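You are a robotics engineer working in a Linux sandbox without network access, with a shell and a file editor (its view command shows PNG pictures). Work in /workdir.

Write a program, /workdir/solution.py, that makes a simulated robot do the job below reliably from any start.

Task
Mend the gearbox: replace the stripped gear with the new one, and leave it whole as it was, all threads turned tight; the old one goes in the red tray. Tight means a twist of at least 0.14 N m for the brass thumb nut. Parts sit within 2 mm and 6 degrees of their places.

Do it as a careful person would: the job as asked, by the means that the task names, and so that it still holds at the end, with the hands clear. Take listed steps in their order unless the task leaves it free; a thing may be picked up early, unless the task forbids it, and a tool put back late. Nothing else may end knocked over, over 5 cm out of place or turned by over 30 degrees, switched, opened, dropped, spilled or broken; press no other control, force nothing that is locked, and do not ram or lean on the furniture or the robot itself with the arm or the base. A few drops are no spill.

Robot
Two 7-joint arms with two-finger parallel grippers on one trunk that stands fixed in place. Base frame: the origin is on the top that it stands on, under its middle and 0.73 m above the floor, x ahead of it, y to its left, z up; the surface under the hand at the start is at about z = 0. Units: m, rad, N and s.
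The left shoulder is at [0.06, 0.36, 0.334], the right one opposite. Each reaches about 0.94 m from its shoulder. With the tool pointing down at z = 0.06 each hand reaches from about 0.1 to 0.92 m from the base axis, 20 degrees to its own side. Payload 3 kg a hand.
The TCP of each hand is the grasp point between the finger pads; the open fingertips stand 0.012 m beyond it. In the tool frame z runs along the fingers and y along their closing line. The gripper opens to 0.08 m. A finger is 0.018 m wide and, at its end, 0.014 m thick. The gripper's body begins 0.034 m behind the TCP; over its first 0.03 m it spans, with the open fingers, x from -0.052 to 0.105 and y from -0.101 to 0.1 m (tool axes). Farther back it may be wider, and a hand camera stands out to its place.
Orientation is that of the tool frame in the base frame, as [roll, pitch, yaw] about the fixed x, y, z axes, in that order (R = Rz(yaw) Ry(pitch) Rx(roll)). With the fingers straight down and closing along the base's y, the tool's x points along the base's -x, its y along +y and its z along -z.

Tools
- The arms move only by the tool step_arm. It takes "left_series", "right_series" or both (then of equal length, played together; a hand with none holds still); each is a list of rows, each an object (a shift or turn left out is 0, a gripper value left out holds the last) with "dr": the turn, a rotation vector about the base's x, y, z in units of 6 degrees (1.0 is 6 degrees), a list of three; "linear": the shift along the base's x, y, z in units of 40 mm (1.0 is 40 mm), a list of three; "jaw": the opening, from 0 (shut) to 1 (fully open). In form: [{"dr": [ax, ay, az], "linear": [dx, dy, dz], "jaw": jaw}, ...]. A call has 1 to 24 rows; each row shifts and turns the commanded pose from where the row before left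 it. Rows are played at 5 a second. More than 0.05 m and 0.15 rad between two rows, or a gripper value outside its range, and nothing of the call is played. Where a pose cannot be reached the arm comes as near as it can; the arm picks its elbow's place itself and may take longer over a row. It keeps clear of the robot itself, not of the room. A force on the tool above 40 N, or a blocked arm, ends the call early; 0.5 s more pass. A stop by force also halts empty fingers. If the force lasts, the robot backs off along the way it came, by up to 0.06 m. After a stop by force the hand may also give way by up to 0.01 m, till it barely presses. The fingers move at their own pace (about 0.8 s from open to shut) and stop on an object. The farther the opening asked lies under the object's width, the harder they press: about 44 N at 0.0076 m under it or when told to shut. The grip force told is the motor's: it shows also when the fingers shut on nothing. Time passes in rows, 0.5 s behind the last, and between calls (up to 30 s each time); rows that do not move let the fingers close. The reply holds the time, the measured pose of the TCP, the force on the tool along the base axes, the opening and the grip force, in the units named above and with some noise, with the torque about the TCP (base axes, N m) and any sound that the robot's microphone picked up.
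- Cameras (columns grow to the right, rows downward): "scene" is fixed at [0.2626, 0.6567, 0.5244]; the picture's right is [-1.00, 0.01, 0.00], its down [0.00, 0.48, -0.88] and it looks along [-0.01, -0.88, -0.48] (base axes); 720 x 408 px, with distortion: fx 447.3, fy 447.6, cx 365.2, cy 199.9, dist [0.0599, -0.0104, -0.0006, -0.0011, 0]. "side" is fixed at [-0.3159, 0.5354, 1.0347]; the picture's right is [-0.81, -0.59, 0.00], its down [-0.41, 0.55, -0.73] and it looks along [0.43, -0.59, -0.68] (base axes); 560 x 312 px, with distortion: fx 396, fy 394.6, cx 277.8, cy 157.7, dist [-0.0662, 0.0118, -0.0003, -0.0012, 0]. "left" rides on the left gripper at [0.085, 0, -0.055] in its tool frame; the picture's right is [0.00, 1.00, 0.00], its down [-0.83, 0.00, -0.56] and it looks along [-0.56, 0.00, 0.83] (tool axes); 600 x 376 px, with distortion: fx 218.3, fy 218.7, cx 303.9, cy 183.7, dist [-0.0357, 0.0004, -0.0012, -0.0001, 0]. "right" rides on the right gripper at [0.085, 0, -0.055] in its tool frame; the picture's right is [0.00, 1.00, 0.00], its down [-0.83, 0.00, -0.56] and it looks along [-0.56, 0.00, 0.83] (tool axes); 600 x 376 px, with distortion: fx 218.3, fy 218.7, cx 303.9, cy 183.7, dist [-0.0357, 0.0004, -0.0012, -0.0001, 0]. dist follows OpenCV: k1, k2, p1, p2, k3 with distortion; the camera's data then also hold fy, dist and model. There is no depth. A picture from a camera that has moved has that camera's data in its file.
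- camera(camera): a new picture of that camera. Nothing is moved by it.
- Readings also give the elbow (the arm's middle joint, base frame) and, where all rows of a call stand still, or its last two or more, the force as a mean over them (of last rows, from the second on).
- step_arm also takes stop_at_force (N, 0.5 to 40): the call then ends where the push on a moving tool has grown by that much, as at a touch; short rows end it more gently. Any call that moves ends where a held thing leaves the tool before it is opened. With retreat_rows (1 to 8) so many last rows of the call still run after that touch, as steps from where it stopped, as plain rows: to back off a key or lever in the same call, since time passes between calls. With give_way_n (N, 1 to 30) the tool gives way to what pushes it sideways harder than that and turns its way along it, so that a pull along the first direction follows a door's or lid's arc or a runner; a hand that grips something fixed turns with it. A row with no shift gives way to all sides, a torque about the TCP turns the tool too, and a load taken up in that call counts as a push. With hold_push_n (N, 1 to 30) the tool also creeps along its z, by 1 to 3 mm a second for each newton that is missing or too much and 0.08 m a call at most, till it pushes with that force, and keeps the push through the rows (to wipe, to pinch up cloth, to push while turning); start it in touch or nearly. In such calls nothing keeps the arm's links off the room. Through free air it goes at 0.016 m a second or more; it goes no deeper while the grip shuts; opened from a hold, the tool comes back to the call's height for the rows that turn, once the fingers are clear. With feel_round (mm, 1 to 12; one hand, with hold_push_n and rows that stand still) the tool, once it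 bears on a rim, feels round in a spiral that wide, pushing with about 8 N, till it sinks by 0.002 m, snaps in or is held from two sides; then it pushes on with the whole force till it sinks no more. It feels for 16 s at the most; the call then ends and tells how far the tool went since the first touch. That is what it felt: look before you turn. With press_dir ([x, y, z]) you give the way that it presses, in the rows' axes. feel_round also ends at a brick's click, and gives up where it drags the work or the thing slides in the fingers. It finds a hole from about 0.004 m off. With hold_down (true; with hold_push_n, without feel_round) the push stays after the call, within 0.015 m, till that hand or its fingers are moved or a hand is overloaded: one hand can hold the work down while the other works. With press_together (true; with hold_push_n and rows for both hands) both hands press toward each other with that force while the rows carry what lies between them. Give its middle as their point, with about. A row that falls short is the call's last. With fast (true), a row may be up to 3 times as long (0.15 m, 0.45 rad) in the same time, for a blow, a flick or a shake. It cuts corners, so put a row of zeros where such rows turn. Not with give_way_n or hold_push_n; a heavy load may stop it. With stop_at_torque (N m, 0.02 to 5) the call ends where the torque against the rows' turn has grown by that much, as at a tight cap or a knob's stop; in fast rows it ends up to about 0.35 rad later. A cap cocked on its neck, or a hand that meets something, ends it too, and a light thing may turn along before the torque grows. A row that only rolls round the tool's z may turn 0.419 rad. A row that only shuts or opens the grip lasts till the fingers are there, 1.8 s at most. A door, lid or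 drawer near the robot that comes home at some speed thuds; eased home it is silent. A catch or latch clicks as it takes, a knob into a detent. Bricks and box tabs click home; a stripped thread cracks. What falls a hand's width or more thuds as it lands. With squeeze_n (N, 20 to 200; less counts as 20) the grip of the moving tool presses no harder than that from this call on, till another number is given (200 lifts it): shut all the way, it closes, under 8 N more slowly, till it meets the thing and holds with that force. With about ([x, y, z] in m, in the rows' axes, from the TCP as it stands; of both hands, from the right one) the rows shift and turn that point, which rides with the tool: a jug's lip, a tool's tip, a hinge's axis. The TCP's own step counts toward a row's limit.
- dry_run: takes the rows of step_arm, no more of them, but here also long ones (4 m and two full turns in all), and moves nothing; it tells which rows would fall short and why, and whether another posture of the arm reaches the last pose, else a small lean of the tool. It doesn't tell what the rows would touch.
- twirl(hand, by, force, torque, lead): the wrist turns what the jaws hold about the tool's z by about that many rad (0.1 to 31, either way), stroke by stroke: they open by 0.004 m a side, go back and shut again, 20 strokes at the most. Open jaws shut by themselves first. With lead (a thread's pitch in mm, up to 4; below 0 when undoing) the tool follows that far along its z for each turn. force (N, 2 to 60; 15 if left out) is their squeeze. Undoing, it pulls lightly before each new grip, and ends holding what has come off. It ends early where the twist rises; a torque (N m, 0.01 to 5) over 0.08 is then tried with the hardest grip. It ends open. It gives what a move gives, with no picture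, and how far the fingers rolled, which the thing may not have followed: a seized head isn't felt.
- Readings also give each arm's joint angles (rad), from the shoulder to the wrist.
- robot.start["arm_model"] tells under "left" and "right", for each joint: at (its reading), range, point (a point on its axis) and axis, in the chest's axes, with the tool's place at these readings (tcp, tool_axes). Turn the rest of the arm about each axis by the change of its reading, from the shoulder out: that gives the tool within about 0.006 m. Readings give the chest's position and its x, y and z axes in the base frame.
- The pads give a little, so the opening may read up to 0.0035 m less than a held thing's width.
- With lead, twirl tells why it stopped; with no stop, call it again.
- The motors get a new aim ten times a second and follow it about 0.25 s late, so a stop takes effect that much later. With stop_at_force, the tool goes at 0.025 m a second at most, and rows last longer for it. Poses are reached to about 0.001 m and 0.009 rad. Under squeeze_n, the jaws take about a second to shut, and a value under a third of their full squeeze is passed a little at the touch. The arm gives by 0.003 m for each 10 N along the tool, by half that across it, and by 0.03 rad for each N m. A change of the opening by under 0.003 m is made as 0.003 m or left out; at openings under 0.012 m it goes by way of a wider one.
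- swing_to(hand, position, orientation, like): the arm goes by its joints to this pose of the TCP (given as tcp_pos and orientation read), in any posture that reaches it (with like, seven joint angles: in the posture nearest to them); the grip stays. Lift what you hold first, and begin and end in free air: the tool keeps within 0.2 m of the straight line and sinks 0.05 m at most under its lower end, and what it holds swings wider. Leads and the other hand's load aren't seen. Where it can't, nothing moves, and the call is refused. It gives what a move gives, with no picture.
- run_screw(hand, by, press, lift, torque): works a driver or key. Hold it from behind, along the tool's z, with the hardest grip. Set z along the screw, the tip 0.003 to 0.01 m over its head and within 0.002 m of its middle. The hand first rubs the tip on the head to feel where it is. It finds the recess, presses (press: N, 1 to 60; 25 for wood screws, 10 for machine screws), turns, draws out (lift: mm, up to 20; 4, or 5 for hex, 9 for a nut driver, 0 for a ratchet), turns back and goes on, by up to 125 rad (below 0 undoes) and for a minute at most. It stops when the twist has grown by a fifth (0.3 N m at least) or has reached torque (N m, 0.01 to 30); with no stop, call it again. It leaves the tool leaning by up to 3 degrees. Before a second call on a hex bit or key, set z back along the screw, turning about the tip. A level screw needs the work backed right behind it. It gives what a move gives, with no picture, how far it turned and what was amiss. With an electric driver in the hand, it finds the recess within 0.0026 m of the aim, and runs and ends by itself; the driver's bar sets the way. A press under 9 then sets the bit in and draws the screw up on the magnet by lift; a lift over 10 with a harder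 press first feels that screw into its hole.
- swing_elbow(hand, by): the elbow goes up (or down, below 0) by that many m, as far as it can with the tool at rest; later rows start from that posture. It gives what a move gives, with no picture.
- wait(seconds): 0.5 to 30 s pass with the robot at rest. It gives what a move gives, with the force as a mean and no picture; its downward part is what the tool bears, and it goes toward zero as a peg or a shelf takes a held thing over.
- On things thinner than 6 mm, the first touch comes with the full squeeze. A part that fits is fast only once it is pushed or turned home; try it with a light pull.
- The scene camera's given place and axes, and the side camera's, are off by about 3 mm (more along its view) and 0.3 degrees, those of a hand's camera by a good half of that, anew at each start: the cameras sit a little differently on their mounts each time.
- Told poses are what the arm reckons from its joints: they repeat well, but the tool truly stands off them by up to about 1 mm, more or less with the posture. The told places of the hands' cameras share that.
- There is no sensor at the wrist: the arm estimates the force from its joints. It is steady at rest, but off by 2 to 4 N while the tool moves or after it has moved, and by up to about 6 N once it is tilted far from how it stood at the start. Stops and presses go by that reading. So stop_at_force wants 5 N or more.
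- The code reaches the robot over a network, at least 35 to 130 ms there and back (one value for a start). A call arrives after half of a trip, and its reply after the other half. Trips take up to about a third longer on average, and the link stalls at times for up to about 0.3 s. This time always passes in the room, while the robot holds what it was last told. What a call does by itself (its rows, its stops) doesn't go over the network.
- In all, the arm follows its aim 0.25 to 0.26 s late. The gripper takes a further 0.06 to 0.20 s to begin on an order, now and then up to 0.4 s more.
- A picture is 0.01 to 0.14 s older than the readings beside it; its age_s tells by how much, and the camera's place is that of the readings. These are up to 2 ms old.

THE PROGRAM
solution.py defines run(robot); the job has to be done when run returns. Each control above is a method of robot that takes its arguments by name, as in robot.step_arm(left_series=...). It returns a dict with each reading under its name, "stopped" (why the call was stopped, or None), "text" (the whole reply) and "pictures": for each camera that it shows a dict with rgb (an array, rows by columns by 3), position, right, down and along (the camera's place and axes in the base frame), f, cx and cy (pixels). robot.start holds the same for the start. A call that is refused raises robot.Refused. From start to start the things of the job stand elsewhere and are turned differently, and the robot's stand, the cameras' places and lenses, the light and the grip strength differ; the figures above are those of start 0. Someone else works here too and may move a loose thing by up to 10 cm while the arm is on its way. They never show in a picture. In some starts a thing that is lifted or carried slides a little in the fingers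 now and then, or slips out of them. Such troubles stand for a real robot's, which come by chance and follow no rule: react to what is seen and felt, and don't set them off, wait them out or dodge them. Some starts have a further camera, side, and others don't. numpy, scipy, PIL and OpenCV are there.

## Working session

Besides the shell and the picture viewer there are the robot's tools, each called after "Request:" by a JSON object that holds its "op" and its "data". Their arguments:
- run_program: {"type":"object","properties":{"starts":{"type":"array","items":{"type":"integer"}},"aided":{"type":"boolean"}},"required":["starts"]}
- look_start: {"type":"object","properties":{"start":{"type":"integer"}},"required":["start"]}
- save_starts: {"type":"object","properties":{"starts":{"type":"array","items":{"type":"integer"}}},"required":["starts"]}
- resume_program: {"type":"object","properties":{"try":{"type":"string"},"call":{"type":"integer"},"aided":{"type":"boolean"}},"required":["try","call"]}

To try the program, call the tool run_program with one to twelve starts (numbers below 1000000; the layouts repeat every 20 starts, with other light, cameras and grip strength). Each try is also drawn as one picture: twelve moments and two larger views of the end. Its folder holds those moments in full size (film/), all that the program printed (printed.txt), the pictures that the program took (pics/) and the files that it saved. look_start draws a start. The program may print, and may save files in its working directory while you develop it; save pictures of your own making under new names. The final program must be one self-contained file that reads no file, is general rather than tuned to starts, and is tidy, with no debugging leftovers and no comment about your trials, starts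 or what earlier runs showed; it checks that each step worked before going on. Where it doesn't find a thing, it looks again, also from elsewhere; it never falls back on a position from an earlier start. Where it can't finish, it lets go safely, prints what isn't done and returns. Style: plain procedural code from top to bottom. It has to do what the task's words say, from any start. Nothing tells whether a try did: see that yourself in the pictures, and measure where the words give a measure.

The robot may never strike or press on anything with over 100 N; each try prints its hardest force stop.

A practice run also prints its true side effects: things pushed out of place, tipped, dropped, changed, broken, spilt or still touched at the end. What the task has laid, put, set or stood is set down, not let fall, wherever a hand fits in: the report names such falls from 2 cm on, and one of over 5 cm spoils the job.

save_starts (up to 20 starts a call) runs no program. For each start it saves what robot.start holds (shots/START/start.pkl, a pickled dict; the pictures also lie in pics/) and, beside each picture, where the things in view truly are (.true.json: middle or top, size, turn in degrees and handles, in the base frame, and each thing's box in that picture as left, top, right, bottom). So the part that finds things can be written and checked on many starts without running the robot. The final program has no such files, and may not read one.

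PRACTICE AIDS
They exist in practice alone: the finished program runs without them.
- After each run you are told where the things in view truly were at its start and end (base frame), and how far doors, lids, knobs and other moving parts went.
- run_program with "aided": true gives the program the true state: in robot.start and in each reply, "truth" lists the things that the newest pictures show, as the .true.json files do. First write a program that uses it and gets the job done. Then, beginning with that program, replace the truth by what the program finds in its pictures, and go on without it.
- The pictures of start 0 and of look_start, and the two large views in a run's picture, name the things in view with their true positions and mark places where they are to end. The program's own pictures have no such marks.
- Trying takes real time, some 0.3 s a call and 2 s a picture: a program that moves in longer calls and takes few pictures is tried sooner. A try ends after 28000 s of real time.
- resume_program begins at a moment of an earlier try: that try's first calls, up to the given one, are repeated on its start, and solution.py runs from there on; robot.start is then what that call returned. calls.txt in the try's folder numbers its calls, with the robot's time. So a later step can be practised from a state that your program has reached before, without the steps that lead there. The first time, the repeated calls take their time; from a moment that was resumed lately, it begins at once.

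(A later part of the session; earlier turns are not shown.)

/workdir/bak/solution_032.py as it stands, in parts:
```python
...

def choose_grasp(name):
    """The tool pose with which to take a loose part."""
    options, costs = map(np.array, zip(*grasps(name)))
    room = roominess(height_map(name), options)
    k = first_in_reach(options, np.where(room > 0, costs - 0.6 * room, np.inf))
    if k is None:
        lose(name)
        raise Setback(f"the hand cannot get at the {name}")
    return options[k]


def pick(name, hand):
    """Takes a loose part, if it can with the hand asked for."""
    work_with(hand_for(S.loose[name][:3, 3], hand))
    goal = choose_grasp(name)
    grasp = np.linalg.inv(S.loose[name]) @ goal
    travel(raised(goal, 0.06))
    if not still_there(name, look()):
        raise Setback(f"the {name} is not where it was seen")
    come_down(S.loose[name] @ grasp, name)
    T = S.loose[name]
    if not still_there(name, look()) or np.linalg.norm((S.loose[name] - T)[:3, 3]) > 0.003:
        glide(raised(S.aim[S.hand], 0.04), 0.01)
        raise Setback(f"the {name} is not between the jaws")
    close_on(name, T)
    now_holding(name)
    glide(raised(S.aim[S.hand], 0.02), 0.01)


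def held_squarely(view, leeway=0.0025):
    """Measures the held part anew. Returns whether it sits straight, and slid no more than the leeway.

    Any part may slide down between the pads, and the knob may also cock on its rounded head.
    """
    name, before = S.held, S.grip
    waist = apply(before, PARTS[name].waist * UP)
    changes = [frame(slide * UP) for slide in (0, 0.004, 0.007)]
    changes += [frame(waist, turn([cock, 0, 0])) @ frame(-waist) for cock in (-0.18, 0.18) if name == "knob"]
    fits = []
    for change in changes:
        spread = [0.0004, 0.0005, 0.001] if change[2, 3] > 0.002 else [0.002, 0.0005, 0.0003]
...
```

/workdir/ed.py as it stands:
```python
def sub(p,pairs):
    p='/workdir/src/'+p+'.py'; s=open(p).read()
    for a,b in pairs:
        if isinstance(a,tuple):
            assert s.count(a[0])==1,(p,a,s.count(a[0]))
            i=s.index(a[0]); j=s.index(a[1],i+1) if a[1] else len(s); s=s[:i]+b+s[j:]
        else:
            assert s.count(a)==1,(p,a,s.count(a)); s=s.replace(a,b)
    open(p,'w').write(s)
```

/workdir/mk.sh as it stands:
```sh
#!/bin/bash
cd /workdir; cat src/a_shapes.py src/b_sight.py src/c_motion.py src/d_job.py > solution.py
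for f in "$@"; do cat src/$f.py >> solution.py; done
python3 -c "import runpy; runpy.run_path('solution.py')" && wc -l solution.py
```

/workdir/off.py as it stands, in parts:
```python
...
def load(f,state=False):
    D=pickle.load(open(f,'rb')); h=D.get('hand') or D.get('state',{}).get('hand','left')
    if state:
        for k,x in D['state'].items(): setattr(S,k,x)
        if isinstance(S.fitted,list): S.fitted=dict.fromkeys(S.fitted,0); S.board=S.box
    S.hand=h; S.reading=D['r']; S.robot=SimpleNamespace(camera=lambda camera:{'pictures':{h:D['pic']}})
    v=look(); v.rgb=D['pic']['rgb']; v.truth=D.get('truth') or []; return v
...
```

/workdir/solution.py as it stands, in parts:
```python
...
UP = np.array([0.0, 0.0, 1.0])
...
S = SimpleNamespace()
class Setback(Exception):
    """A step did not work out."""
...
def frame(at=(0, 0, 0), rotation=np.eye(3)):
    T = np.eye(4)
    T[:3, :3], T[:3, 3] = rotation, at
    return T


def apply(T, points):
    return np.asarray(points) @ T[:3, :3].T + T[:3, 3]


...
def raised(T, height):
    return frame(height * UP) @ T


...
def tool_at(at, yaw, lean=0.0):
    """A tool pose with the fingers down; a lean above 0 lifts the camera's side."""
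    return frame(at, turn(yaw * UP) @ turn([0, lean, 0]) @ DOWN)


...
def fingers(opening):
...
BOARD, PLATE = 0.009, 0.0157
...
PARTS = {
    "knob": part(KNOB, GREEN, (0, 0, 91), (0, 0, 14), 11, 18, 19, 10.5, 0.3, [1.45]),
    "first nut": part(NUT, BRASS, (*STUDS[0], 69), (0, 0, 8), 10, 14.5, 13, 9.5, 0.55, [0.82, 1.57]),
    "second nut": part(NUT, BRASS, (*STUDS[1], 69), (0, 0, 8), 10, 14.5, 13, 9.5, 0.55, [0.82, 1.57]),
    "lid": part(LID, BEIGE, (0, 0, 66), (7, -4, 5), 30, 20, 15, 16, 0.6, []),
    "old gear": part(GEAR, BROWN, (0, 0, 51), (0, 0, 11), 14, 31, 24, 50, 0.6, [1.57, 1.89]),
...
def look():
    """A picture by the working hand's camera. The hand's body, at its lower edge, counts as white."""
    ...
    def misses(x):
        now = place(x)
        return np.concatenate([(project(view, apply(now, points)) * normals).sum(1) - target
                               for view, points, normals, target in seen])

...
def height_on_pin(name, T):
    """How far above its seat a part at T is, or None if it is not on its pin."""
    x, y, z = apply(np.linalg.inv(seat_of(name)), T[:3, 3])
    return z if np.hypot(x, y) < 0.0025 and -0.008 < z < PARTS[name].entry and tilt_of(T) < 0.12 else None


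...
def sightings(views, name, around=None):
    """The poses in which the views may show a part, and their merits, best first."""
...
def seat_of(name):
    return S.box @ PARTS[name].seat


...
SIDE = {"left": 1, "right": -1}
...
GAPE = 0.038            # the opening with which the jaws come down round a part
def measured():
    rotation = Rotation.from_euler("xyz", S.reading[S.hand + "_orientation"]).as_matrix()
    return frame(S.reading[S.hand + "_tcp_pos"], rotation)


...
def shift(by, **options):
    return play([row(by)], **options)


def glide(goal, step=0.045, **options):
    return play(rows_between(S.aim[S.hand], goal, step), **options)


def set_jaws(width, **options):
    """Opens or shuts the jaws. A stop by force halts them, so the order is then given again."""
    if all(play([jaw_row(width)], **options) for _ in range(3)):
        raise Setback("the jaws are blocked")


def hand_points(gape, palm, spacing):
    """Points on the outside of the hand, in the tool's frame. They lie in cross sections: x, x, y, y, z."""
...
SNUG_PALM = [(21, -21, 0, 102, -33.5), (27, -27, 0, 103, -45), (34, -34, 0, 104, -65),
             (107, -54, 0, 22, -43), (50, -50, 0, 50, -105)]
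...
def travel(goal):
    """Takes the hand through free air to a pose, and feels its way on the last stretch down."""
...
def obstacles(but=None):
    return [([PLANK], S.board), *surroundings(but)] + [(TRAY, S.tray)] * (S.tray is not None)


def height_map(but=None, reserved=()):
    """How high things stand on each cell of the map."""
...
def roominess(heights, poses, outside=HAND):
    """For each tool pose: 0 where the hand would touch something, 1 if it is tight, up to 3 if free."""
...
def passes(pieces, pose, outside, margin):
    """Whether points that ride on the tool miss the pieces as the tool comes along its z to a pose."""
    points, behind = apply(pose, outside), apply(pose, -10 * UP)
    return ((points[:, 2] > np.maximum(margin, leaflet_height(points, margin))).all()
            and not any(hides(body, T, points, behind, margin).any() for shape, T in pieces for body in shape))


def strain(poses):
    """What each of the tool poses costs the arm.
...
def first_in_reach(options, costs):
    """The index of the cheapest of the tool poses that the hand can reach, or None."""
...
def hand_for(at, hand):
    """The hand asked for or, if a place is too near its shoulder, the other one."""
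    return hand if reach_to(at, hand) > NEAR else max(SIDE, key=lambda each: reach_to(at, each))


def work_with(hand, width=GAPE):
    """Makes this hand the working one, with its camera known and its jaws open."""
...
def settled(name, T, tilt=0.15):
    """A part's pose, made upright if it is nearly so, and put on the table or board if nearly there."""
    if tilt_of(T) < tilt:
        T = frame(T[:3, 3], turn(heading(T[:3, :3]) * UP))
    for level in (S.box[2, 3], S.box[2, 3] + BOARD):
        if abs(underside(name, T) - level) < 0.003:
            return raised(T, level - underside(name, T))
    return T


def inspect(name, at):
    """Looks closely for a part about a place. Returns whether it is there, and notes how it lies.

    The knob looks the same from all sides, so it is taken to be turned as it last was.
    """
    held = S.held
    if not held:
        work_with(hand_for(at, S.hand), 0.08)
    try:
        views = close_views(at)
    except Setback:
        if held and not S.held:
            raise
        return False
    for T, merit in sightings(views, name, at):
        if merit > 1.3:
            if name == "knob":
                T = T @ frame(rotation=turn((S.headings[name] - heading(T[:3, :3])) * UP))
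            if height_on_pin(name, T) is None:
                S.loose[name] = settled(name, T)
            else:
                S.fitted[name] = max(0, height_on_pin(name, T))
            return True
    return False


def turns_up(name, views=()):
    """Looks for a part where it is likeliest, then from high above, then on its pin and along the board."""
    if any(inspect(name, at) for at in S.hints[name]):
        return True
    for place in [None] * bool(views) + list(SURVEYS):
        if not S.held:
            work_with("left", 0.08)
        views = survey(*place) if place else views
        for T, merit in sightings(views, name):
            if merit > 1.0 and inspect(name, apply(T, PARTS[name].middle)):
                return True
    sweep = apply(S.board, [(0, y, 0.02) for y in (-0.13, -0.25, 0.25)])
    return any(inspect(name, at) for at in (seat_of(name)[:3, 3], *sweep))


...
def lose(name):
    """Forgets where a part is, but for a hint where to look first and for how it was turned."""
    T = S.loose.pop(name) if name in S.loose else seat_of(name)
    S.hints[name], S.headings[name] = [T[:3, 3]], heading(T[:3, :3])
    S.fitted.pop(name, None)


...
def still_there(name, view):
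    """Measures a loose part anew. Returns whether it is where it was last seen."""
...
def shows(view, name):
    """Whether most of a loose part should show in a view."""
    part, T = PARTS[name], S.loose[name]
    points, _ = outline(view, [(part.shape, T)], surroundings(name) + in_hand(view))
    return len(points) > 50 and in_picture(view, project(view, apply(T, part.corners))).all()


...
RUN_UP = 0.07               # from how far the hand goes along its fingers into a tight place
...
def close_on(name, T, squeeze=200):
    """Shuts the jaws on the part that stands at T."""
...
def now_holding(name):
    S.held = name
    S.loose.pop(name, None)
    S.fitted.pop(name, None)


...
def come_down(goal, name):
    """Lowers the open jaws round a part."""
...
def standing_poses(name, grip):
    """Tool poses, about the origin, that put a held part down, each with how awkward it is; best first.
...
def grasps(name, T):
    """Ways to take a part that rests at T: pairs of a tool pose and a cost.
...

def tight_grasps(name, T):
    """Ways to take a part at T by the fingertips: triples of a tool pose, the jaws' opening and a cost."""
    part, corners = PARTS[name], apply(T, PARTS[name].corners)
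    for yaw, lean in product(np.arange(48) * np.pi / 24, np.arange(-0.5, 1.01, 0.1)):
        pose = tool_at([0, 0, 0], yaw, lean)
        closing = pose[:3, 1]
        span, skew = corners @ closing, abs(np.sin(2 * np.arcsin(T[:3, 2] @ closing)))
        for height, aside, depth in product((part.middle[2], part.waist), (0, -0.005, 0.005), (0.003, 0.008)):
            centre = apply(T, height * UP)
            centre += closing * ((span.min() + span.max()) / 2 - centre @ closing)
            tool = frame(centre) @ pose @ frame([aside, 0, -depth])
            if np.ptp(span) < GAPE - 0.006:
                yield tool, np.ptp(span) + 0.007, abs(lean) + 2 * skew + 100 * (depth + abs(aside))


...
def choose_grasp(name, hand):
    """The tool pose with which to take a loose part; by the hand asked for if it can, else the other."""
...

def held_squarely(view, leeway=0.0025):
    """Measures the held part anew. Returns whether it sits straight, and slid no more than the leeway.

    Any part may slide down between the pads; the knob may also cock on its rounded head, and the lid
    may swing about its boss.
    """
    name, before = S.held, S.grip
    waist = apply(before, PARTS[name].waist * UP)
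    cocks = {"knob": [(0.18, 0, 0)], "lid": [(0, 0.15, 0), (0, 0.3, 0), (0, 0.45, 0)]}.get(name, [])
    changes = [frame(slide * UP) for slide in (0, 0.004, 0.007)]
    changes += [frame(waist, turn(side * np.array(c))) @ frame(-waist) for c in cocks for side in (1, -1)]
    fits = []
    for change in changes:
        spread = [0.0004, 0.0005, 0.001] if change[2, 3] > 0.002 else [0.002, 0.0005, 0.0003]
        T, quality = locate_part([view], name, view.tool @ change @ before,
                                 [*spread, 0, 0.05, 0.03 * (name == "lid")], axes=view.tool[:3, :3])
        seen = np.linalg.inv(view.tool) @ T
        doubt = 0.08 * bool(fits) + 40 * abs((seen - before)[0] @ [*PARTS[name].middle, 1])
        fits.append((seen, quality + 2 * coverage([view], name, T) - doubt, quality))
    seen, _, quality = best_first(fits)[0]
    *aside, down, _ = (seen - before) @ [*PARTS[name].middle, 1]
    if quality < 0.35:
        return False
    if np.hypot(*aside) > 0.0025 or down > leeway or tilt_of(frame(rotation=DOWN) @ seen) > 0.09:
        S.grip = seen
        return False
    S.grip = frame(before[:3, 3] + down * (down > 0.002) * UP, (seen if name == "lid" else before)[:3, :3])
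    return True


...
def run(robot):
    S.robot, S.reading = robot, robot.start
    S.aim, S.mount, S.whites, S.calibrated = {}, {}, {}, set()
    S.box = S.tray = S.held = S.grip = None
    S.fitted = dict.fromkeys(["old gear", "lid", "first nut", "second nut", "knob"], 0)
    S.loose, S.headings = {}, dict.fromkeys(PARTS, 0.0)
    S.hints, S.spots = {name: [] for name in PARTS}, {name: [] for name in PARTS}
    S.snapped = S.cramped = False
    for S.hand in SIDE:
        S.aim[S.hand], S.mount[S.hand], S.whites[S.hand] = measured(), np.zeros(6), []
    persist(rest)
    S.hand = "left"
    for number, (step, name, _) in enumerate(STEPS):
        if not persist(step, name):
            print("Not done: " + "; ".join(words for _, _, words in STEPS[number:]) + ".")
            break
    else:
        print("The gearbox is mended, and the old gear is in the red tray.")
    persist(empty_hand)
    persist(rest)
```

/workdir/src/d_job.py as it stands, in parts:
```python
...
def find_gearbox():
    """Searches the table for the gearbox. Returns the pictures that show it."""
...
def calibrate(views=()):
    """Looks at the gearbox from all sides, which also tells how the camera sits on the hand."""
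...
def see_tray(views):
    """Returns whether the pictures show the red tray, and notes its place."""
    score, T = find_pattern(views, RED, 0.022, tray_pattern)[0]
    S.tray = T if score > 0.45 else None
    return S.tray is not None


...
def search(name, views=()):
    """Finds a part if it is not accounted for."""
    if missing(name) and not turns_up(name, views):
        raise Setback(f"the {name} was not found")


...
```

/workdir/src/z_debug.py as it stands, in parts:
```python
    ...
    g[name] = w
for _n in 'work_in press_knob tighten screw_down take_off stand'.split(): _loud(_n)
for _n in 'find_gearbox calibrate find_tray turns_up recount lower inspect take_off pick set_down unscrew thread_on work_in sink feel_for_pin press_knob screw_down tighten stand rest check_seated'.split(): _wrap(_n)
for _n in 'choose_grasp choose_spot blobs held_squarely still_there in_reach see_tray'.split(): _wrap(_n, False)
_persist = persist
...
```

```bash
cd /workdir; cat > /tmp/e5.py <<'E'
exec(open('/workdir/ed.py').read())
sub('d_job',[
('def inspect(name, at):','def inspect(name, at, follow_up=True):'),
('''    The knob looks the same from all sides, so it is taken to be turned as it last was.
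''','''    A glimpse off to one side is followed up. The knob looks the same from all sides, so it is taken
    to be turned as it last was.
'''),
('''    for T, merit in sightings(views, name, at):
        if merit > 1.3:
''','''    for T, merit in sightings(views, name, at):
        middle = apply(T, PARTS[name].middle)
        if merit > 1.3:
'''),
('''                S.fitted[name] = max(0, height_on_pin(name, T))
            return True
''','''                S.fitted[name] = max(0, height_on_pin(name, T))
            return True
        if follow_up and merit > 0.9 and np.linalg.norm(middle - at) > 0.015:
            return inspect(name, middle, False)
'''),
('''    """Looks for a part where it is likeliest, then from high above, then on its pin and along the board."""
''','''    """Looks for a part: where it is likeliest, from above, on its pin, on the board and under the case."""
'''),
('''    return any(inspect(name, at) for at in (seat_of(name)[:3, 3], *sweep))
''','''    nooks = apply(S.box, [(-0.028, 0.015, 0.025), (0.048, 0.025, 0.025), (0.008, -0.044, 0.025)])
    return any(inspect(name, at) for at in (seat_of(name)[:3, 3], *sweep, *nooks))
'''),
('''made upright if it is nearly so, and put on the table or board if nearly there."""''','''made upright if it is nearly so, and put on the table, board or plate if near it."""'''),
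('for level in (S.box[2, 3], S.box[2, 3] + BOARD):','for level in S.box[2, 3] + np.array([0, BOARD, PLATE]):'),
(('def tight_grasps(','def held_squarely'),'''def choose_grasp(name):
    """The tool pose with which the working hand can come down on a loose part, or None."""
    ways = list(grasps(name, S.loose[name]))
    if not ways:
        return None
    options, costs = map(np.array, zip(*ways))
    room = roominess(height_map(name), options)
    k = first_in_reach(options, np.where(room > 0, costs - 0.6 * room, np.inf))
    return None if k is None else options[k]


def lift_out(name, goal):
    """Takes a part from above."""
    grasp = np.linalg.inv(S.loose[name]) @ goal
    travel(raised(goal, 0.06))
    if not still_there(name, look()):
        raise Setback(f"the {name} is not where it was seen")
    come_down(S.loose[name] @ grasp, name)
    T = S.loose[name]
    if not still_there(name, look()):
        glide(raised(S.aim[S.hand], 0.04), 0.01)
        raise Setback(f"the {name} is not between the jaws")
    if np.linalg.norm((S.loose[name] - T)[:3, 3]) > 0.003:
        shift([*(S.loose[name] - T)[:2, 3], 0])
        T = S.loose[name]
    close_on(name, T)
    now_holding(name)
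    glide(raised(S.aim[S.hand], 0.02), 0.01)


def tight_gape(name, pose):
    """The opening at which the jaws, at a tool pose, only just pass a loose part."""
    return round(np.ptp(apply(S.loose[name], PARTS[name].corners) @ pose[:3, 1]) + 0.007, 3)


def tight_grasps(name):
    """Ways to take a loose part by the fingertips: pairs of a tool pose and a cost."""
    part, T = PARTS[name], S.loose[name]
    for yaw, lean in product(np.arange(48) * np.pi / 24, np.arange(-0.5, 1.01, 0.1)):
        pose = tool_at([0, 0, 0], yaw, lean)
        closing = pose[:3, 1]
        span, skew = apply(T, part.corners) @ closing, abs(np.sin(2 * np.arcsin(T[:3, 2] @ closing)))
        for height, aside, depth in product((part.middle[2], part.waist), (0, -0.005, 0.005), (0.003, 0.008)):
            centre = apply(T, height * UP)
            centre += closing * ((span.min() + span.max()) / 2 - centre @ closing)
            cost = abs(lean) + 2 * skew + 100 * (depth + abs(aside)) if np.ptp(span) < GAPE else np.inf
            yield frame(centre) @ pose @ frame([aside, 0, -depth]), cost


def choose_tight_grasp(name):
    """The tool pose with which the working hand gets at a loose part along its fingers, or None."""
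    pieces, core, hands = obstacles(name), 0.85 * PARTS[name].corners + 0.15 * PARTS[name].middle, {}
    options, costs = map(np.array, zip(*tight_grasps(name)))
    costs[roominess(height_map(name), options @ frame(-RUN_UP * UP)) == 0] = np.inf
    for k in np.flatnonzero(np.isfinite(costs + strain(options))):
        pose, room = options[k], 0
        gape, grip = tight_gape(name, pose), np.linalg.inv(pose) @ S.loose[name]
        if gape not in hands:
            hands[gape] = hand_points(gape, SNUG_PALM, 4)
        while room < 3 and passes(pieces, pose, hands[gape], 0.002 * room):
            room += 1
        if room and passes(pieces, pose, apply(grip, core), 0) and standing_poses(name, grip):
            costs[k] += 2 * sum(np.abs(pose - miss).max() < 0.05 for miss in S.misses) - room
        else:
            costs[k] = np.inf
    k = first_in_reach(options, costs)
    return None if k is None else options[k]


def fish_out(name, goal):
    """Takes a part from a tight place, going gently in and out along the fingers."""
    T, gape, outside = S.loose[name], tight_gape(name, goal), goal @ frame(-RUN_UP * UP)
    set_jaws(gape)
    travel(outside)
    view = look()
    if shows(view, name) and not still_there(name, view):
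        raise Setback(f"the {name} is not where it was seen")
    S.misses.append(goal)
    try:
        glide(goal, 0.005, stop_at_force=10)
        if np.linalg.norm((measured() - goal)[:3, 3]) < 0.004:
            set_jaws(0, squeeze_n=200)
            S.grip = np.linalg.inv(measured()) @ T
            now_holding(name)
            if glide(outside, 0.005, stop_at_force=15):
                S.held = None
    finally:
        if not S.held:
            set_jaws(gape)
            glide(outside, 0.01)
            S.loose[name] = T
            lose(name)
    if not S.held:
        raise Setback(f"the hand met something by the {name}")
    S.misses.clear()


def pick(name, hand):
    """Takes a loose part: from above if either hand can, and by the hand asked for if that one can."""
    first = hand_for(S.loose[name][:3, 3], hand)
    for choose, fetch in ((choose_grasp, lift_out), (choose_tight_grasp, fish_out)):
        for hand in sorted(SIDE, key=lambda each: each != first):
            work_with(hand)
            goal = choose(name)
            if goal is not None:
                return fetch(name, goal)
    lose(name)
    raise Setback(f"neither hand can get at the {name}")


'''),
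('''    S.loose, S.headings = {}, dict.fromkeys(PARTS, 0.0)
''','''    S.loose, S.headings, S.misses = {}, dict.fromkeys(PARTS, 0.0), []
'''),
])
sub('z_debug',[("'find_gearbox calibrate find_tray","'fish_out find_gearbox calibrate find_tray"),("'choose_grasp choose_spot","'choose_tight_grasp choose_grasp choose_spot"),("'work_in press_knob tighten screw_down take_off stand'.split(): _loud","'fish_out work_in press_knob tighten screw_down take_off stand'.split(): _loud")])
E
python3 /tmp/e5.py; ./mk.sh; awk 'length>110' solution.py; for r in 066_start720 066_start717 062_start612; do echo $r; grep -n . runs/$r/printed.txt | head -2; sed -n '85,215p' runs/$r/calls.txt | awk '{printf "%s:%s:%s ", $1,$2,substr($4,1,3)}'; echo; done
```

```text
1830 solution.py
            and not any(hides(body, T, points, behind, margin).any() for shape, T in pieces for body in shape))
066_start720
1:Setback: the second nut slipped out of the fingers.
2:Setback: the second nut was not found.
85:160.6:ste 86:163.8:ste 87:167.4:ste 88:168.4:ste 89:172.3:ste 90:176.5:ste 91:177.3:ste 92:178.4:ste 93:181.4:ste 94:185.3:ste 95:186.2:ste 96:187.2:ste 97:190.2:ste 98:191.1:ste 99:192.3:ste 100:194.5:ste 101:195.4:ste 102:198.2:swi 103:198.4:dry 104:203.3:ste 105:206.2:ste 106:206.3:cam 107:208.5:ste 108:212.2:ste 109:213.0:ste 110:214.1:ste 111:215.2:ste 112:215.3:cam 113:219.7:ste 114:220.9:ste 115:221.0:cam 116:222.3:ste 117:224.6:ste 118:225.8:ste 119:228.9:ste 120:232.3:ste 121:233.1:ste 122:234.4:ste 123:237.4:ste 124:241.3:ste 125:242.2:ste 126:243.0:ste 127:243.8:ste 128:244.9:ste 129:247.9:ste 130:251.4:ste 131:252.2:ste 132:253.6:ste 133:256.7:ste 134:260.1:ste 135:261.0:ste 136:262.2:ste 137:265.3:ste 138:268.7:ste 139:269.6:ste 140:270.6:ste 141:274.4:ste 142:278.6:ste 143:279.7:ste 144:282.7:ste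 145:286.2:ste 146:287.1:ste 147:287.9:ste 148:289.1:ste 149:292.2:ste 150:293.0:ste 151:293.9:ste 152:297.6:ste 153:298.5:ste 154:299.6:ste 155:302.6:ste 156:303.4:ste 157:304.7:ste 158:305.8:dry 159:307.1:ste 160:308.7:ste 161:308.9:dry 162:312.5:ste 163:314.0:ste 164:314.2:cam 165:314.3:dry 166:316.2:ste 167:317.7:ste 168:317.8:cam 169:325.1:ste 170:325.2:cam 171:327.3:ste 172:327.4:cam 173:344.0:dry 174:347.2:ste 175:351.3:ste 176:351.4:cam 177:351.6:dry 178:353.7:ste 179:356.8:ste 180:356.9:cam 181:366.7:ste 182:366.8:cam 183:368.1:ste 184:368.2:cam 185:379.9:dry 186:383.2:ste 187:386.4:ste 188:386.6:cam 189:386.7:dry 190:388.8:ste 191:391.9:ste 192:392.0:cam 193:406.0:ste 194:406.1:cam 195:408.1:ste 196:408.3:cam 197:425.2:dry 198:429.3:ste 199:432.5:ste 200:432.7:cam 201:432.8:dry 202:435.0:ste 203:438.3:ste 204:438.4:cam 205:454.8:dry 206:458.4:ste 207:462.3:ste 208:462.5:cam 209:462.6:dry 210:464.7:ste 211:467.8:ste 212:468.0:cam 213:477.3:dry 214:481.0:ste 215:484.1:ste 
066_start717
1:Setback: the first nut slipped out of the fingers.
2:Setback: neither hand can get at the first nut.
85:173.1:ste 86:174.0:ste 87:175.0:ste 88:178.8:ste 89:182.2:ste 90:183.8:ste 91:185.0:ste 92:188.0:ste 93:188.8:ste 94:190.1:ste 95:191.5:dry 96:193.1:ste 97:194.7:ste 98:194.9:dry 99:199.1:ste 100:200.7:ste 101:200.8:cam 102:200.9:dry 103:202.9:ste 104:204.4:ste 105:204.6:cam 106:213.8:ste 107:215.2:ste 108:216.0:ste 109:222.0:swi 110:224.1:swi 111:229.5:ste 112:231.3:ste 113:231.4:cam 114:232.8:ste 115:232.9:cam 116:234.5:ste 117:234.6:cam 118:236.0:ste 119:236.1:cam 120:237.9:ste 121:239.1:ste 122:239.9:ste 123:241.6:swi 124:242.8:ste 125:243.0:dry 126:247.7:ste 127:250.8:ste 128:250.9:cam 129:252.2:ste 130:253.0:ste 131:254.8:swi 132:254.9:dry 133:257.9:ste 134:259.5:ste 135:259.6:cam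 136:266.5:ste 137:267.3:ste 138:273.0:swi 139:275.1:swi 140:276.3:ste 141:277.1:ste 142:278.1:swi 143:278.9:swi 144:280.1:ste 145:281.8:ste 146:282.0:dry 147:286.0:ste 148:289.1:ste 149:289.2:cam 150:289.4:dry 151:291.4:ste 152:293.0:ste 153:293.1:cam 154:299.5:ste 155:300.4:ste 156:306.1:swi 157:308.2:swi 158:309.4:ste 159:310.2:ste 160:311.0:swi 161:311.9:swi 162:313.1:ste 163:314.7:ste 164:314.9:dry 165:318.9:ste 166:322.1:ste 167:322.2:cam 168:322.3:dry 169:324.3:ste 170:325.9:ste 171:326.0:cam 172:332.9:ste 173:333.7:ste 174:339.5:swi 175:341.6:swi 176:342.8:ste 177:343.6:ste 178:344.4:swi 179:345.2:swi 180:346.5:ste 181:348.1:ste 182:348.3:dry 183:352.3:ste 184:355.4:ste 185:355.5:cam 186:355.7:dry 187:357.7:ste 188:359.2:ste 189:359.3:cam 190:366.1:ste 191:366.9:ste 192:372.8:swi 193:375.0:swi 194:376.1:ste 195:376.9:ste 196:377.8:swi 197:378.6:swi 198:379.8:ste 199:381.9:ste 200:382.1:dry 201:386.1:ste 202:389.2:ste 203:389.4:cam 204:389.5:dry 205:391.5:ste 206:393.1:ste 207:393.2:cam 208:400.0:ste 209:400.9:ste 210:406.7:swi 211:408.7:swi 212:410.0:ste 213:410.8:ste 214:411.6:swi 215:412.4:swi 
062_start612
1:Setback: the first nut slipped out of the fingers.
2:Setback: the first nut slipped out of the fingers.
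85:168.5:ste 86:169.5:ste 87:172.6:ste 88:176.0:ste 89:177.2:ste 90:180.2:ste 91:181.0:ste 92:182.3:ste 93:184.7:ste 94:185.2:ste 95:186.8:ste 96:187.7:ste 97:188.5:ste 98:190.8:swi 99:191.0:dry 100:196.4:ste 101:199.1:ste 102:200.6:ste 103:200.7:cam 104:200.8:dry 105:204.8:ste 106:205.0:cam 107:217.9:ste 108:221.3:ste 109:222.5:ste 110:222.7:cam 111:223.8:ste 112:225.8:ste 113:227.0:ste 114:230.0:ste 115:230.8:ste 116:232.1:ste 117:234.9:ste 118:236.3:ste 119:237.2:ste 120:238.0:ste 121:242.4:swi 122:242.6:dry 123:248.0:ste 124:250.6:ste 125:252.2:ste 126:252.3:cam 127:252.4:dry 128:256.4:ste 129:256.6:cam 130:268.9:ste 131:269.0:cam 132:270.3:ste 133:270.4:cam 134:273.9:ste 135:274.1:cam 136:275.3:ste 137:275.4:cam 138:289.3:dry 139:293.5:ste 140:293.6:cam 141:293.8:dry 142:297.4:ste 143:298.9:ste 144:299.0:cam 145:307.7:ste 146:309.1:ste 147:310.0:ste 148:315.9:swi 149:318.1:swi 150:324.3:ste 151:326.2:ste 152:326.3:cam 153:327.8:ste 154:327.9:cam 155:329.3:ste 156:329.4:cam 157:330.9:ste 158:331.0:cam 159:332.8:ste 160:334.3:ste 161:334.5:dry 162:339.9:ste 163:341.4:ste 164:341.5:cam 165:341.6:dry 166:344.7:ste 167:346.2:ste 168:346.3:cam 169:354.8:ste 170:355.6:ste 171:358.5:swi 172:360.8:swi 173:362.0:ste 174:362.8:ste 175:363.7:swi 176:364.5:swi 177:365.8:ste 178:367.4:ste 179:367.6:dry 180:372.8:ste 181:372.9:cam 182:373.1:dry 183:376.1:ste 184:377.6:ste 185:378.1:cam 186:392.3:ste 187:393.1:ste 188:395.5:swi 189:397.7:swi 190:398.9:ste 191:402.6:ste 192:402.8:cam 193:404.4:ste 194:405.8:ste 195:407.5:swi 196:408.9:ste 197:409.0:cam 198:413.4:ste 199:413.5:cam 200:414.8:ste 201:414.9:cam 202:434.3:dry 203:438.5:ste 204:438.6:cam 205:438.8:dry 206:442.4:ste 207:443.9:ste 208:444.1:cam 209:456.3:ste 210:459.1:ste 211:459.3:cam 212:460.7:ste 213:460.8:cam 214:474.7:dry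 215:479.0:ste 
```

```bash
cd /workdir; cat > src/v_nook.py <<'E'

# practice only: go on after a nut has fallen
_run1 = run
def run(robot):
    global STEPS
    x, y, _ = robot.start["left_tcp_pos"]
    second = x < 0.23
    target = "second nut" if second else "first nut"
    def bearings(name):
        S.fitted = dict.fromkeys(["old gear", "lid"] + ["second nut"] * (not second), 0)
        set_jaws(GAPE)
        views = find_gearbox()
        calibrate(views)
        S.board, S.back = S.box, S.box[0, 3] + 0.118
        see_tray(views)
        S.hints["first nut"] = [np.array([0.292, -0.39, 0.02])] * second
        for n in ["knob", "new gear"] + ["first nut"] * second:
            search(n, views)
        S.hints[target] = [apply(seat_of(target), [0, 0, -0.049])]
    STEPS = ((bearings, "new gear", "bearings"), (lay_aside, target, "recover"))
    _run1(robot)
E
./mk.sh v_nook z_debug; cat lg.sh brief.sh
```

```text
1937 solution.py
#!/bin/bash
# lg.sh run from to [all]
awk -v a=${2:-0} -v b=${3:-9999} '{ if ($1+0>0) t=$1+0; if (t>=a && t<=b && NF) print }' runs/$1/printed.txt | sed 's/hardest press of base, trunk or arm so far/PRESS/; s/stopped in row \([0-9]*\) ([a-z]* hand): /STOP\1 /; s/the force on the tool changed by as much.*/force/; s/  */ /g' | { if [ -n "$4" ]; then cat; else grep -v -E ' play [0-9]+ <.*[0-9]$| play .*PRESS: [0-9]+ N$|in_reach.*True'; fi; } | cut -c1-${W:-200}
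#!/bin/bash
W=220 ./lg.sh $1 $2 $3 | grep -v "fit \|blobs\|inspect\|STOP\|set_down\|stand <\|still_there.*True\|=====\|sink\|work_in\| rest" | cut -c1-170
```

Request:
{"op": "resume_program", "data": {"try": "066_start720", "call": 157, "aided": true}}

```text
start 720: the program ran to its end; ended at 504 s after 95 calls; force stops 0; side effects: none; picture: runs/068_start720/film.png
truly, at the start (base frame, m): gear middle [0.239, -0.315, 0.025], turned 171.0 degrees; gearbox lid middle [0.263, -0.114, 0.076], turned -90.0 degrees; brass thumb nut middle [0.309, -0.091, 0.076], turned -90.0 degrees; brass thumb nut middle [0.217, -0.143, 0.076], turned -90.0 degrees; swing knob middle [0.253, -0.103, 0.104], turned -90.0 degrees; scrap top [0.263, 0.152, 0.013], turned -90.0 degrees; gearbox leaflet middle [0.476, -0.083, 0.133], turned -90.0 degrees; yellow t-shirt middle [0.479, -0.503, 0.035], its own corners (two of the hem, then the upper outer ends) [[0.56, -0.507, 0.002], [0.484, -0.526, 0.001], [0.463, -0.405, 0.001], [0.54, -0.576, 0.003]], the middle of its top edge [0.388, -0.45, 0.002], 17% lying open; motor on its stand middle [0.26, -0.049, 0.061], turned -90.0 degrees
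truly, at the end (base frame, m): gear middle [0.239, -0.315, 0.025], turned 171.0 degrees; gearbox lid middle [0.262, -0.113, 0.077], turned -90.0 degrees; brass thumb nut middle [0.293, -0.388, 0.016], turned 114.0 degrees; brass thumb nut middle [0.294, -0.206, 0.016], turned -98.0 degrees; swing knob middle [0.234, -0.222, 0.022], turned 68.0 degrees; scrap top [0.263, 0.152, 0.013], turned -90.0 degrees
19 t0.001v> lag -0.4 F [-0.8, -1.7, -1.6] M 0.16 w 37.7 0.1
 492.3 .. look 17 <293.7 -204.1 60.4 y1.819 t0.001v> w 37.7  nut[294, -206, 16] y-98.0 t0 knob[234, -222, 22] y68.0 t0
 492.3 ...   fit <293.7 -205.6 9.4 y-0.061 t0.000> -> (<293.5 -204.7 9.5 y-0.061 t0.000> 0.8841) 
 492.3 .. still_there second nut #17 -> True 
The gearbox is mended, and the old gear is in the red tray.
 492.3  ===== empty_hand
 493.3  ===== w
 493.3  rest
 501.4 . swing True [0.494, 0.41, 0.738, 1.944, -0.344, 0.915, -3.06] -> [0.686, -0.463, 0.026, 2.548, 0.014, 1.049, 0.702]
 503.4 . swing True [0.686, -0.463, 0.026, 2.548, 0.014, 1.049, 0.702] -> [-0.072, -0.335, 0.054, 1.838, 0.021, 1.639, -0.019]
```

```bash
cd /workdir; ls runs | tail -3; W=210 ./lg.sh 068_start720 400 495 | grep -v "fit \|in_reach" | head -70
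```

```text
066_start722
067_start0
068_start720
 411.7 .. look 11 <292.7 -389.6 85.3 y-1.255 t0.003v> w 79.6 nut[293, -388, 16] y114.0 t0
 417.3 .. look 12 <291.4 -389.4 85.5 y0.341 t0.002v> w 79.6 nut[293, -388, 16] y114.0 t0
 417.3 .. blobs (#11 #12) first nut [292.0, -390.0, 20.0] -> ([292.0, -388.0, 24.0] [356.0, -424.0, 80.0] [384.0, -440.0, 8.0]) 
 417.3 .. recognise first nut [292.0, -388.0, 24.0] -> (<293.2 -387.8 9.4 y0.004 t0.013> 1.674)
 417.3 .. recognise first nut [356.0, -424.0, 80.0] -> (<361.8 -429.3 90.3 y2.991 t0.008v> 0.9964)
 417.3 .. recognise first nut [384.0, -440.0, 8.0] -> (<382.2 -437.4 5.1 y-0.709 t0.790> 1.017)
 417.3 . inspect -> True cpu 9.5
 417.3 turns_up -> True cpu 9.5
 417.3 ===== lay_aside second nut
 417.3 turns_up second nut ()
 417.3 . inspect second nut [216.9, -141.3, 20.4]
 433.0 .. look 13 <216.5 -140.9 125.2 y-1.652 t0.002v> w 79.6 lid[263, -113, 77] y-90.0 t0 nut[217, -142, 82] y175.0 t0
 437.4 .. swing True [0.543, 0.216, 0.721, 2.3, -0.227, 0.689, -0.223] -> [1.3, 0.161, -0.033, 2.306, 0.016, 0.675, -0.396]
 442.2 .. look 14 <217.2 -140.6 125.4 y-0.051 t0.003v> w 79.6 lid[263, -113, 77] y-90.0 t0 nut[217, -142, 82] y175.0 t0
 442.2 .. blobs (#13 #14) second nut [216.9, -141.3, 20.4] -> ([216.0, -140.0, 88.0] [216.0, -184.0, 32.0]) 
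 442.2 .. recognise second nut [216.0, -140.0, 88.0] -> (<217.0 -141.1 75.7 y0.007 t0.015> 1.786)
 442.2 .. recognise second nut [216.0, -184.0, 32.0] -> (<219.3 -190.8 9.8 y0.000 t0.011> 0.5611)
 442.2 .. recognise second nut [216.9, -141.3, 77.4] -> (<217.0 -141.1 75.7 y0.007 t0.015> 1.786)
 442.2 . inspect -> True cpu 8.2
 442.2 turns_up -> True cpu 8.2
 442.2 take_off second nut left
 456.3 . look 15 <217.7 -140.8 134.0 y1.875 t0.002v> w 37.7 nut[217, -142, 82] y175.0 t0
 460.0 . unscrew second nut
 466.4 set_down
 472.1 .. swing True [1.958, 0.206, -0.688, 2.299, 0.199, 0.693, 1.428] -> [1.255, 0.159, 0.012, 2.302, -0.002, 0.684, 1.571]
 472.1 . choose_spot -> <292.8 -205.9 23.9 y1.817 t0.002v> 
 483.4 . look 16 <293.3 -205.0 92.4 y1.821 t0.002v> w 19.7 held second nut <293.4 -205.4 77.9 y-0.057 t0.002> nut[293, -206, 83] y-98.0 t0
 483.4 . held_squarely #16 -> True 
 483.4 . still_there knob #16 -> True 
 483.4 . stand <292.8 -205.9 26.0 y1.817 t0.002v>
 483.4 .. lower <292.8 -205.9 26.0 y1.817 t0.002v>
 489.1 ... play 17 <293.6 -205.2 25.8 y1.819 t0.001v> lag 0.0 F [-0.8, -0.5, 0.9] M 0.16 w 19.7 37.9 STOP14 force
 489.1 .. lower -> True 
 492.3 .. look 17 <293.7 -204.1 60.4 y1.819 t0.001v> w 37.7 nut[294, -206, 16] y-98.0 t0 knob[234, -222, 22] y68.0 t0
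 492.3 .. still_there second nut #17 -> True 
The gearbox is mended, and the old gear is in the red tray.
 492.3 ===== empty_hand
 493.3 ===== w
 493.3 rest
```

Request:
{"op": "resume_program", "data": {"try": "066_start720", "call": 160, "aided": true}}

```text
start 720: the program ran to its end; ended at 4638 s after 2053 calls; force stops 0; side effects: none; picture: runs/069_start720/film.png
truly, at the start (base frame, m): gear middle [0.239, -0.315, 0.025], turned 171.0 degrees; gearbox lid middle [0.263, -0.114, 0.076], turned -90.0 degrees; brass thumb nut middle [0.309, -0.091, 0.076], turned -90.0 degrees; brass thumb nut middle [0.217, -0.143, 0.076], turned -90.0 degrees; swing knob middle [0.253, -0.103, 0.104], turned -90.0 degrees; scrap top [0.263, 0.152, 0.013], turned -90.0 degrees; gearbox leaflet middle [0.476, -0.083, 0.133], turned -90.0 degrees; yellow t-shirt middle [0.479, -0.503, 0.035], its own corners (two of the hem, then the upper outer ends) [[0.56, -0.507, 0.002], [0.484, -0.526, 0.001], [0.463, -0.405, 0.001], [0.54, -0.576, 0.003]], the middle of its top edge [0.388, -0.45, 0.002], 17% lying open; motor on its stand middle [0.26, -0.049, 0.061], turned -90.0 degrees
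truly, at the end (base frame, m): gear middle [0.239, -0.315, 0.025], turned 171.0 degrees; gearbox lid middle [0.264, -0.113, 0.077], turned -90.0 degrees; brass thumb nut middle [0.293, -0.388, 0.016], turned 114.0 degrees; swing knob middle [0.234, -0.222, 0.022], turned 68.0 degrees; scrap top [0.263, 0.152, 0.013], turned -90.0 degrees
.4 -147.7 125.8 y2.306 t0.005v> w 79.9  lid[264, -113, 77] y-90.0 t0
4622.2 .. in_reach <261.1 -147.3 165.0 y0.421 t0.000v> -> True 
4630.7 .. look 473 <262.0 -147.7 163.9 y0.430 t0.003v> w 79.9 
4630.7 .. blobs (#472 #473) second nut [261.1, -147.3, 24.7] -> () 
4630.7 . inspect -> False 
4630.7  turns_up -> False cpu 131.9
Setback: the second nut was not found.
Not done: recover.
4630.7  ===== empty_hand
4632.1  ===== w
4632.1  rest
4635.8 . swing True [1.41, 0.141, -0.222, 2.203, 0.04, 0.801, 1.59] -> [0.691, -0.461, 0.021, 2.545, 0.014, 1.054, 0.705]
4637.9 . swing True [0.691, -0.461, 0.021, 2.545, 0.014, 1.054, 0.705] -> [-0.075, -0.337, 0.058, 1.841, 0.021, 1.635, -0.019]
```

```bash
cd /workdir; r=$(ls runs | tail -1); echo $r; W=190 ./lg.sh $r 415 9999 | grep -v "fit \|in_reach\|blobs\|swing" | head -70
```

```text
069_start720
 422.6 .. look 13 <216.6 -140.5 124.8 y-1.657 t0.003v> w 79.9 lid[264, -113, 77] y-90.0 t0
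 431.3 .. look 14 <217.9 -140.3 125.4 y-0.055 t0.002v> w 79.9 lid[264, -113, 77] y-90.0 t0
 431.3 .. recognise second nut [217.0, -141.3, 76.8] -> (<218.0 -140.6 68.0 y-0.002 t0.015> 0.3015)
 431.3 . inspect -> False cpu 3.1
 436.6 . look 15 <359.9 -39.4 300.2 y-0.003 t0.447v> w 79.9 
 438.2 . look 16 <359.2 -140.6 300.1 y-0.004 t0.445v> w 79.9 
 438.2 . recognise second nut [292.0, -376.0, 32.0] -> (<292.2 -392.2 2.7 y0.017 t0.008> 1.586)
 438.2 . recognise second nut [288.0, -400.0, 8.0] -> (<292.2 -392.2 2.7 y0.017 t0.008> 1.586)
 438.2 . recognise second nut [296.0, -356.0, 56.0] -> (<293.2 -370.6 25.7 y0.019 t0.048> 1.295)
 438.2 . recognise second nut [296.0, -336.0, 80.0] -> (<294.3 -351.5 57.6 y-0.000 t0.015> 0.7463)
 438.2 . recognise second nut [504.0, -464.0, 16.0] -> (<493.1 -454.8 24.2 y-0.555 t0.785> 0.8736)
 438.2 . inspect second nut [293.3, -371.0, 33.7]
 462.4 .. look 17 <293.3 -371.7 85.4 y-1.246 t0.002v> w 79.9 nut[293, -388, 16] y114.0 t0
 468.1 .. look 18 <293.3 -371.5 84.8 y0.350 t0.002v> w 79.9 nut[293, -388, 16] y114.0 t0
 468.1 .. recognise second nut [288.0, -384.0, 32.0] -> (<293.3 -387.7 9.0 y-0.010 t0.001> 1.439)
 468.1 .. recognise second nut [308.0, -392.0, 8.0] -> (<293.3 -387.7 9.0 y-0.010 t0.001> 1.439)
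 468.1 . inspect -> False cpu 6.2
 476.9 . look 19 <359.5 -140.4 299.6 y-0.001 t0.447v> w 79.9 
 478.3 . look 20 <359.3 -240.3 299.9 y0.001 t0.450v> w 79.9 
 478.3 . recognise second nut [292.0, -380.0, 32.0] -> (<292.3 -390.6 3.5 y0.155 t0.002> 1.566)
 478.3 . recognise second nut [288.0, -400.0, 8.0] -> (<292.2 -391.0 3.0 y0.001 t0.006> 1.562)
 478.3 . recognise second nut [296.0, -360.0, 64.0] -> (<294.0 -375.7 36.7 y-0.003 t0.031> 1.057)
 478.3 . inspect second nut [294.0, -375.9, 44.7]
 496.3 .. look 21 <293.6 -376.9 84.3 y-1.250 t0.002v> w 79.9 nut[293, -388, 16] y114.0 t0
 501.8 .. look 22 <293.6 -376.4 85.3 y0.353 t0.003v> w 79.9 nut[293, -388, 16] y114.0 t0
 501.8 .. recognise second nut [288.0, -384.0, 32.0] -> (<293.3 -387.9 9.0 y0.000 t0.016> 1.455)
 501.8 .. recognise second nut [308.0, -392.0, 8.0] -> (<293.3 -387.9 9.0 y0.000 t0.016> 1.455)
 501.8 .. recognise second nut [380.0, -440.0, 16.0] -> (<393.5 -446.7 -2.5 y0.001 t0.039> 1.074)
 501.8 .. recognise second nut [356.0, -416.0, 80.0] -> (<348.5 -424.2 80.3 y1.566 t0.991> 1.098)
 501.8 .. inspect second nut [350.5, -417.8, 84.7] False
 522.8 ... look 23 <349.1 -417.9 84.7 y-0.799 t0.297v> w 79.9 
 529.9 ... look 24 <346.5 -373.0 125.6 y-2.402 t0.004v> w 79.9 
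 529.9 ... recognise second nut [296.0, -380.0, 32.0] -> (<294.5 -387.2 6.8 y-0.012 t0.148> 1.409)
 529.9 ... recognise second nut [288.0, -400.0, 8.0] -> (<293.5 -387.9 8.7 y0.022 t0.024> 1.341)
 529.9 ... recognise second nut [336.0, -368.0, 80.0] -> (<341.3 -364.0 70.3 y-2.722 t0.810> 0.6758)
 529.9 .. inspect -> False cpu 8.8
 529.9 . inspect -> False cpu 22.2
 544.1 . look 25 <358.6 138.8 299.7 y-0.001 t0.449v> w 79.9 
 546.3 . look 26 <359.6 40.3 299.6 y-0.004 t0.448v> w 79.9 
 546.3 . recognise second nut [292.0, -372.0, 32.0] -> (<291.9 -375.0 37.1 y3.138 t0.038v> 1.391)
 546.3 . recognise second nut [292.0, -348.0, 48.0] -> (<291.1 -370.4 23.0 y0.006 t0.126> 1.437)
 546.3 . recognise second nut [288.0, -404.0, 8.0] -> (<291.7 -391.3 3.9 y-0.004 t0.044> 1.446)
 546.3 . recognise second nut [292.0, -328.0, 64.0] -> (<292.2 -350.5 39.3 y0.002 t0.047> 1.154)
 546.3 . recognise second nut [292.0, -304.0, 80.0] -> (<288.8 -323.3 70.3 y-0.072 t1.596> 0.9639)
 546.3 . inspect second nut [292.1, -370.1, 31.0]
 575.1 .. look 27 <292.2 -370.1 84.6 y-1.247 t0.001v> w 79.9 nut[293, -388, 16] y114.0 t0
 580.6 .. look 28 <292.4 -369.7 84.9 y0.348 t0.004v> w 79.9 nut[293, -388, 16] y114.0 t0
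 580.6 .. recognise second nut [288.0, -384.0, 32.0] -> (<293.4 -387.8 8.9 y-0.017 t0.013> 1.462)
 580.6 .. recognise second nut [308.0, -392.0, 8.0] -> (<293.4 -387.8 8.9 y-0.017 t0.013> 1.462)
 580.6 . inspect -> False cpu 6.7
 580.6 . inspect second nut [292.1, -374.8, 29.1]
 594.3 .. look 29 <292.3 -374.5 84.4 y-1.250 t0.002v> w 79.9 nut[293, -388, 16] y114.0 t0
 599.7 .. look 30 <292.4 -374.7 84.9 y0.348 t0.005v> w 79.9 nut[293, -388, 16] y114.0 t0
 599.7 .. recognise second nut [288.0, -384.0, 32.0] -> (<293.4 -387.9 9.3 y-0.146 t0.009> 1.428)
 599.7 .. recognise second nut [308.0, -396.0, 8.0] -> (<293.4 -387.9 9.3 y-0.146 t0.009> 1.428)
 599.7 .. recognise second nut [356.0, -416.0, 80.0] -> (<357.2 -424.9 75.2 y1.033 t0.816> 1.034)
 599.7 .. inspect second nut [360.2, -419.9, 80.7] False
 617.7 ... look 31 <360.5 -419.6 86.0 y-0.795 t0.299v> w 79.9 
 624.5 ... look 32 <356.3 -375.0 124.8 y-2.392 t0.002v> w 79.9 
 624.5 ... recognise second nut [296.0, -380.0, 32.0] -> (<293.9 -387.2 9.5 y0.144 t0.018> 1.395)
 624.5 ... recognise second nut [288.0, -400.0, 8.0] -> (<293.9 -387.3 9.5 y-0.007 t0.009> 1.427)
 624.5 .. inspect -> False cpu 6.7
 624.5 . inspect -> False cpu 17.5
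 624.5 . inspect second nut [292.6, -350.5, 47.3]
 637.4 .. look 33 <293.5 -350.6 84.8 y-1.243 t0.003v> w 79.9 
 642.8 .. look 34 <292.5 -350.8 84.7 y0.358 t0.003v> w 79.9 
 642.8 .. recognise second nut [288.0, -384.0, 32.0] -> (<292.9 -387.8 8.8 y0.147 t0.008> 1.452)
 642.8 .. recognise second nut [304.0, -400.0, 8.0] -> (<292.9 -387.8 8.8 y0.147 t0.008> 1.452)
 642.8 . inspect -> False cpu 6.6
 652.3 . look 35 <279.8 -40.0 299.8 y-0.001 t0.449v> w 79.9 
```

```bash
cd /workdir; ./mk.sh; grep -a " look " runs/069_start720/printed.txt | grep -a -o "nut\[[^]]*\] y[-0-9.]* t[0-9]*" | sort | uniq -c | sort -rn | head -5; python3 - <<'E'
import pickle,glob,collections
c=collections.Counter()
for f in sorted(glob.glob('runs/069_start720/v0[0-7]*.pkl')):
    D=pickle.load(open(f,'rb'))
    for t in D['truth']:
        if 'nut' in t['name']: c[(tuple(t['centre']),t.get('tilt'))]+=1
print(c)
E
W=150 ./lg.sh 069_start720 650 1000 | grep -a " look \|inspect second\|Setback" | grep -a -v "False$" | tail -24
```

```text
1830 solution.py
    108 nut[293, -388, 16] y114.0 t0
Counter({((0.293, -0.388, 0.016), 0): 79, ((0.253, -0.098, 0.024), 180): 79})
 833.3 .. look 57 <216.8 -140.7 124.4 y-1.655 t0.003v> w 79.9 lid[264, -113, 77] y-90.0 t0
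 837.1 .. look 58 <217.4 -140.2 124.7 y-0.056 t0.005v> w 79.9 lid[264, -113, 77] y-90.0 t0
 842.2 . look 59 <359.3 -40.7 299.8 y-0.000 t0.448v> w 79.9 
 843.8 . look 60 <359.2 -140.3 299.3 y0.000 t0.449v> w 79.9 
 843.8 . inspect second nut [293.0, -372.3, 32.1]
 864.8 .. look 61 <293.5 -372.8 84.6 y-1.250 t0.002v> w 79.9 nut[293, -388, 16] y114.0 t0
 870.4 .. look 62 <293.3 -372.8 84.6 y0.351 t0.003v> w 79.9 nut[293, -388, 16] y114.0 t0
 879.9 . look 63 <360.8 -140.4 299.8 y-0.003 t0.449v> w 79.9 
 881.4 . look 64 <360.8 -240.4 299.1 y-0.003 t0.449v> w 79.9 
 881.4 . inspect second nut [294.1, -375.8, 45.2]
 899.3 .. look 65 <294.2 -375.2 84.4 y-1.250 t0.001v> w 79.9 nut[293, -388, 16] y114.0 t0
 904.7 .. look 66 <293.8 -375.3 85.3 y0.350 t0.004v> w 79.9 nut[293, -388, 16] y114.0 t0
 921.7 ... look 67 <384.4 -402.9 84.5 y-0.365 t0.297v> w 79.9 
 926.6 ... look 68 <383.9 -402.5 164.7 y-1.576 t0.298v> w 79.9 
 934.2 . look 69 <360.4 139.9 299.0 y0.004 t0.449v> w 79.9 
 935.8 . look 70 <360.4 39.5 299.7 y0.001 t0.449v> w 79.9 
 935.8 . inspect second nut [292.6, -371.7, 30.0]
 957.6 .. look 71 <293.6 -372.1 85.9 y-1.254 t0.002v> w 79.9 nut[293, -388, 16] y114.0 t0
 963.1 .. look 72 <292.7 -371.9 84.8 y0.349 t0.004v> w 79.9 nut[293, -388, 16] y114.0 t0
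 963.1 . inspect second nut [293.2, -358.9, 40.7]
 979.3 .. look 73 <292.6 -358.7 84.1 y-1.241 t0.002v> w 79.9 nut[293, -388, 16] y114.0 t0
 984.7 .. look 74 <292.6 -359.1 85.4 y0.358 t0.002v> w 79.9 
 984.7 . inspect second nut [293.7, -347.0, 50.7]
 997.9 .. look 75 <293.3 -347.2 85.0 y-1.234 t0.002v> w 79.9 
```

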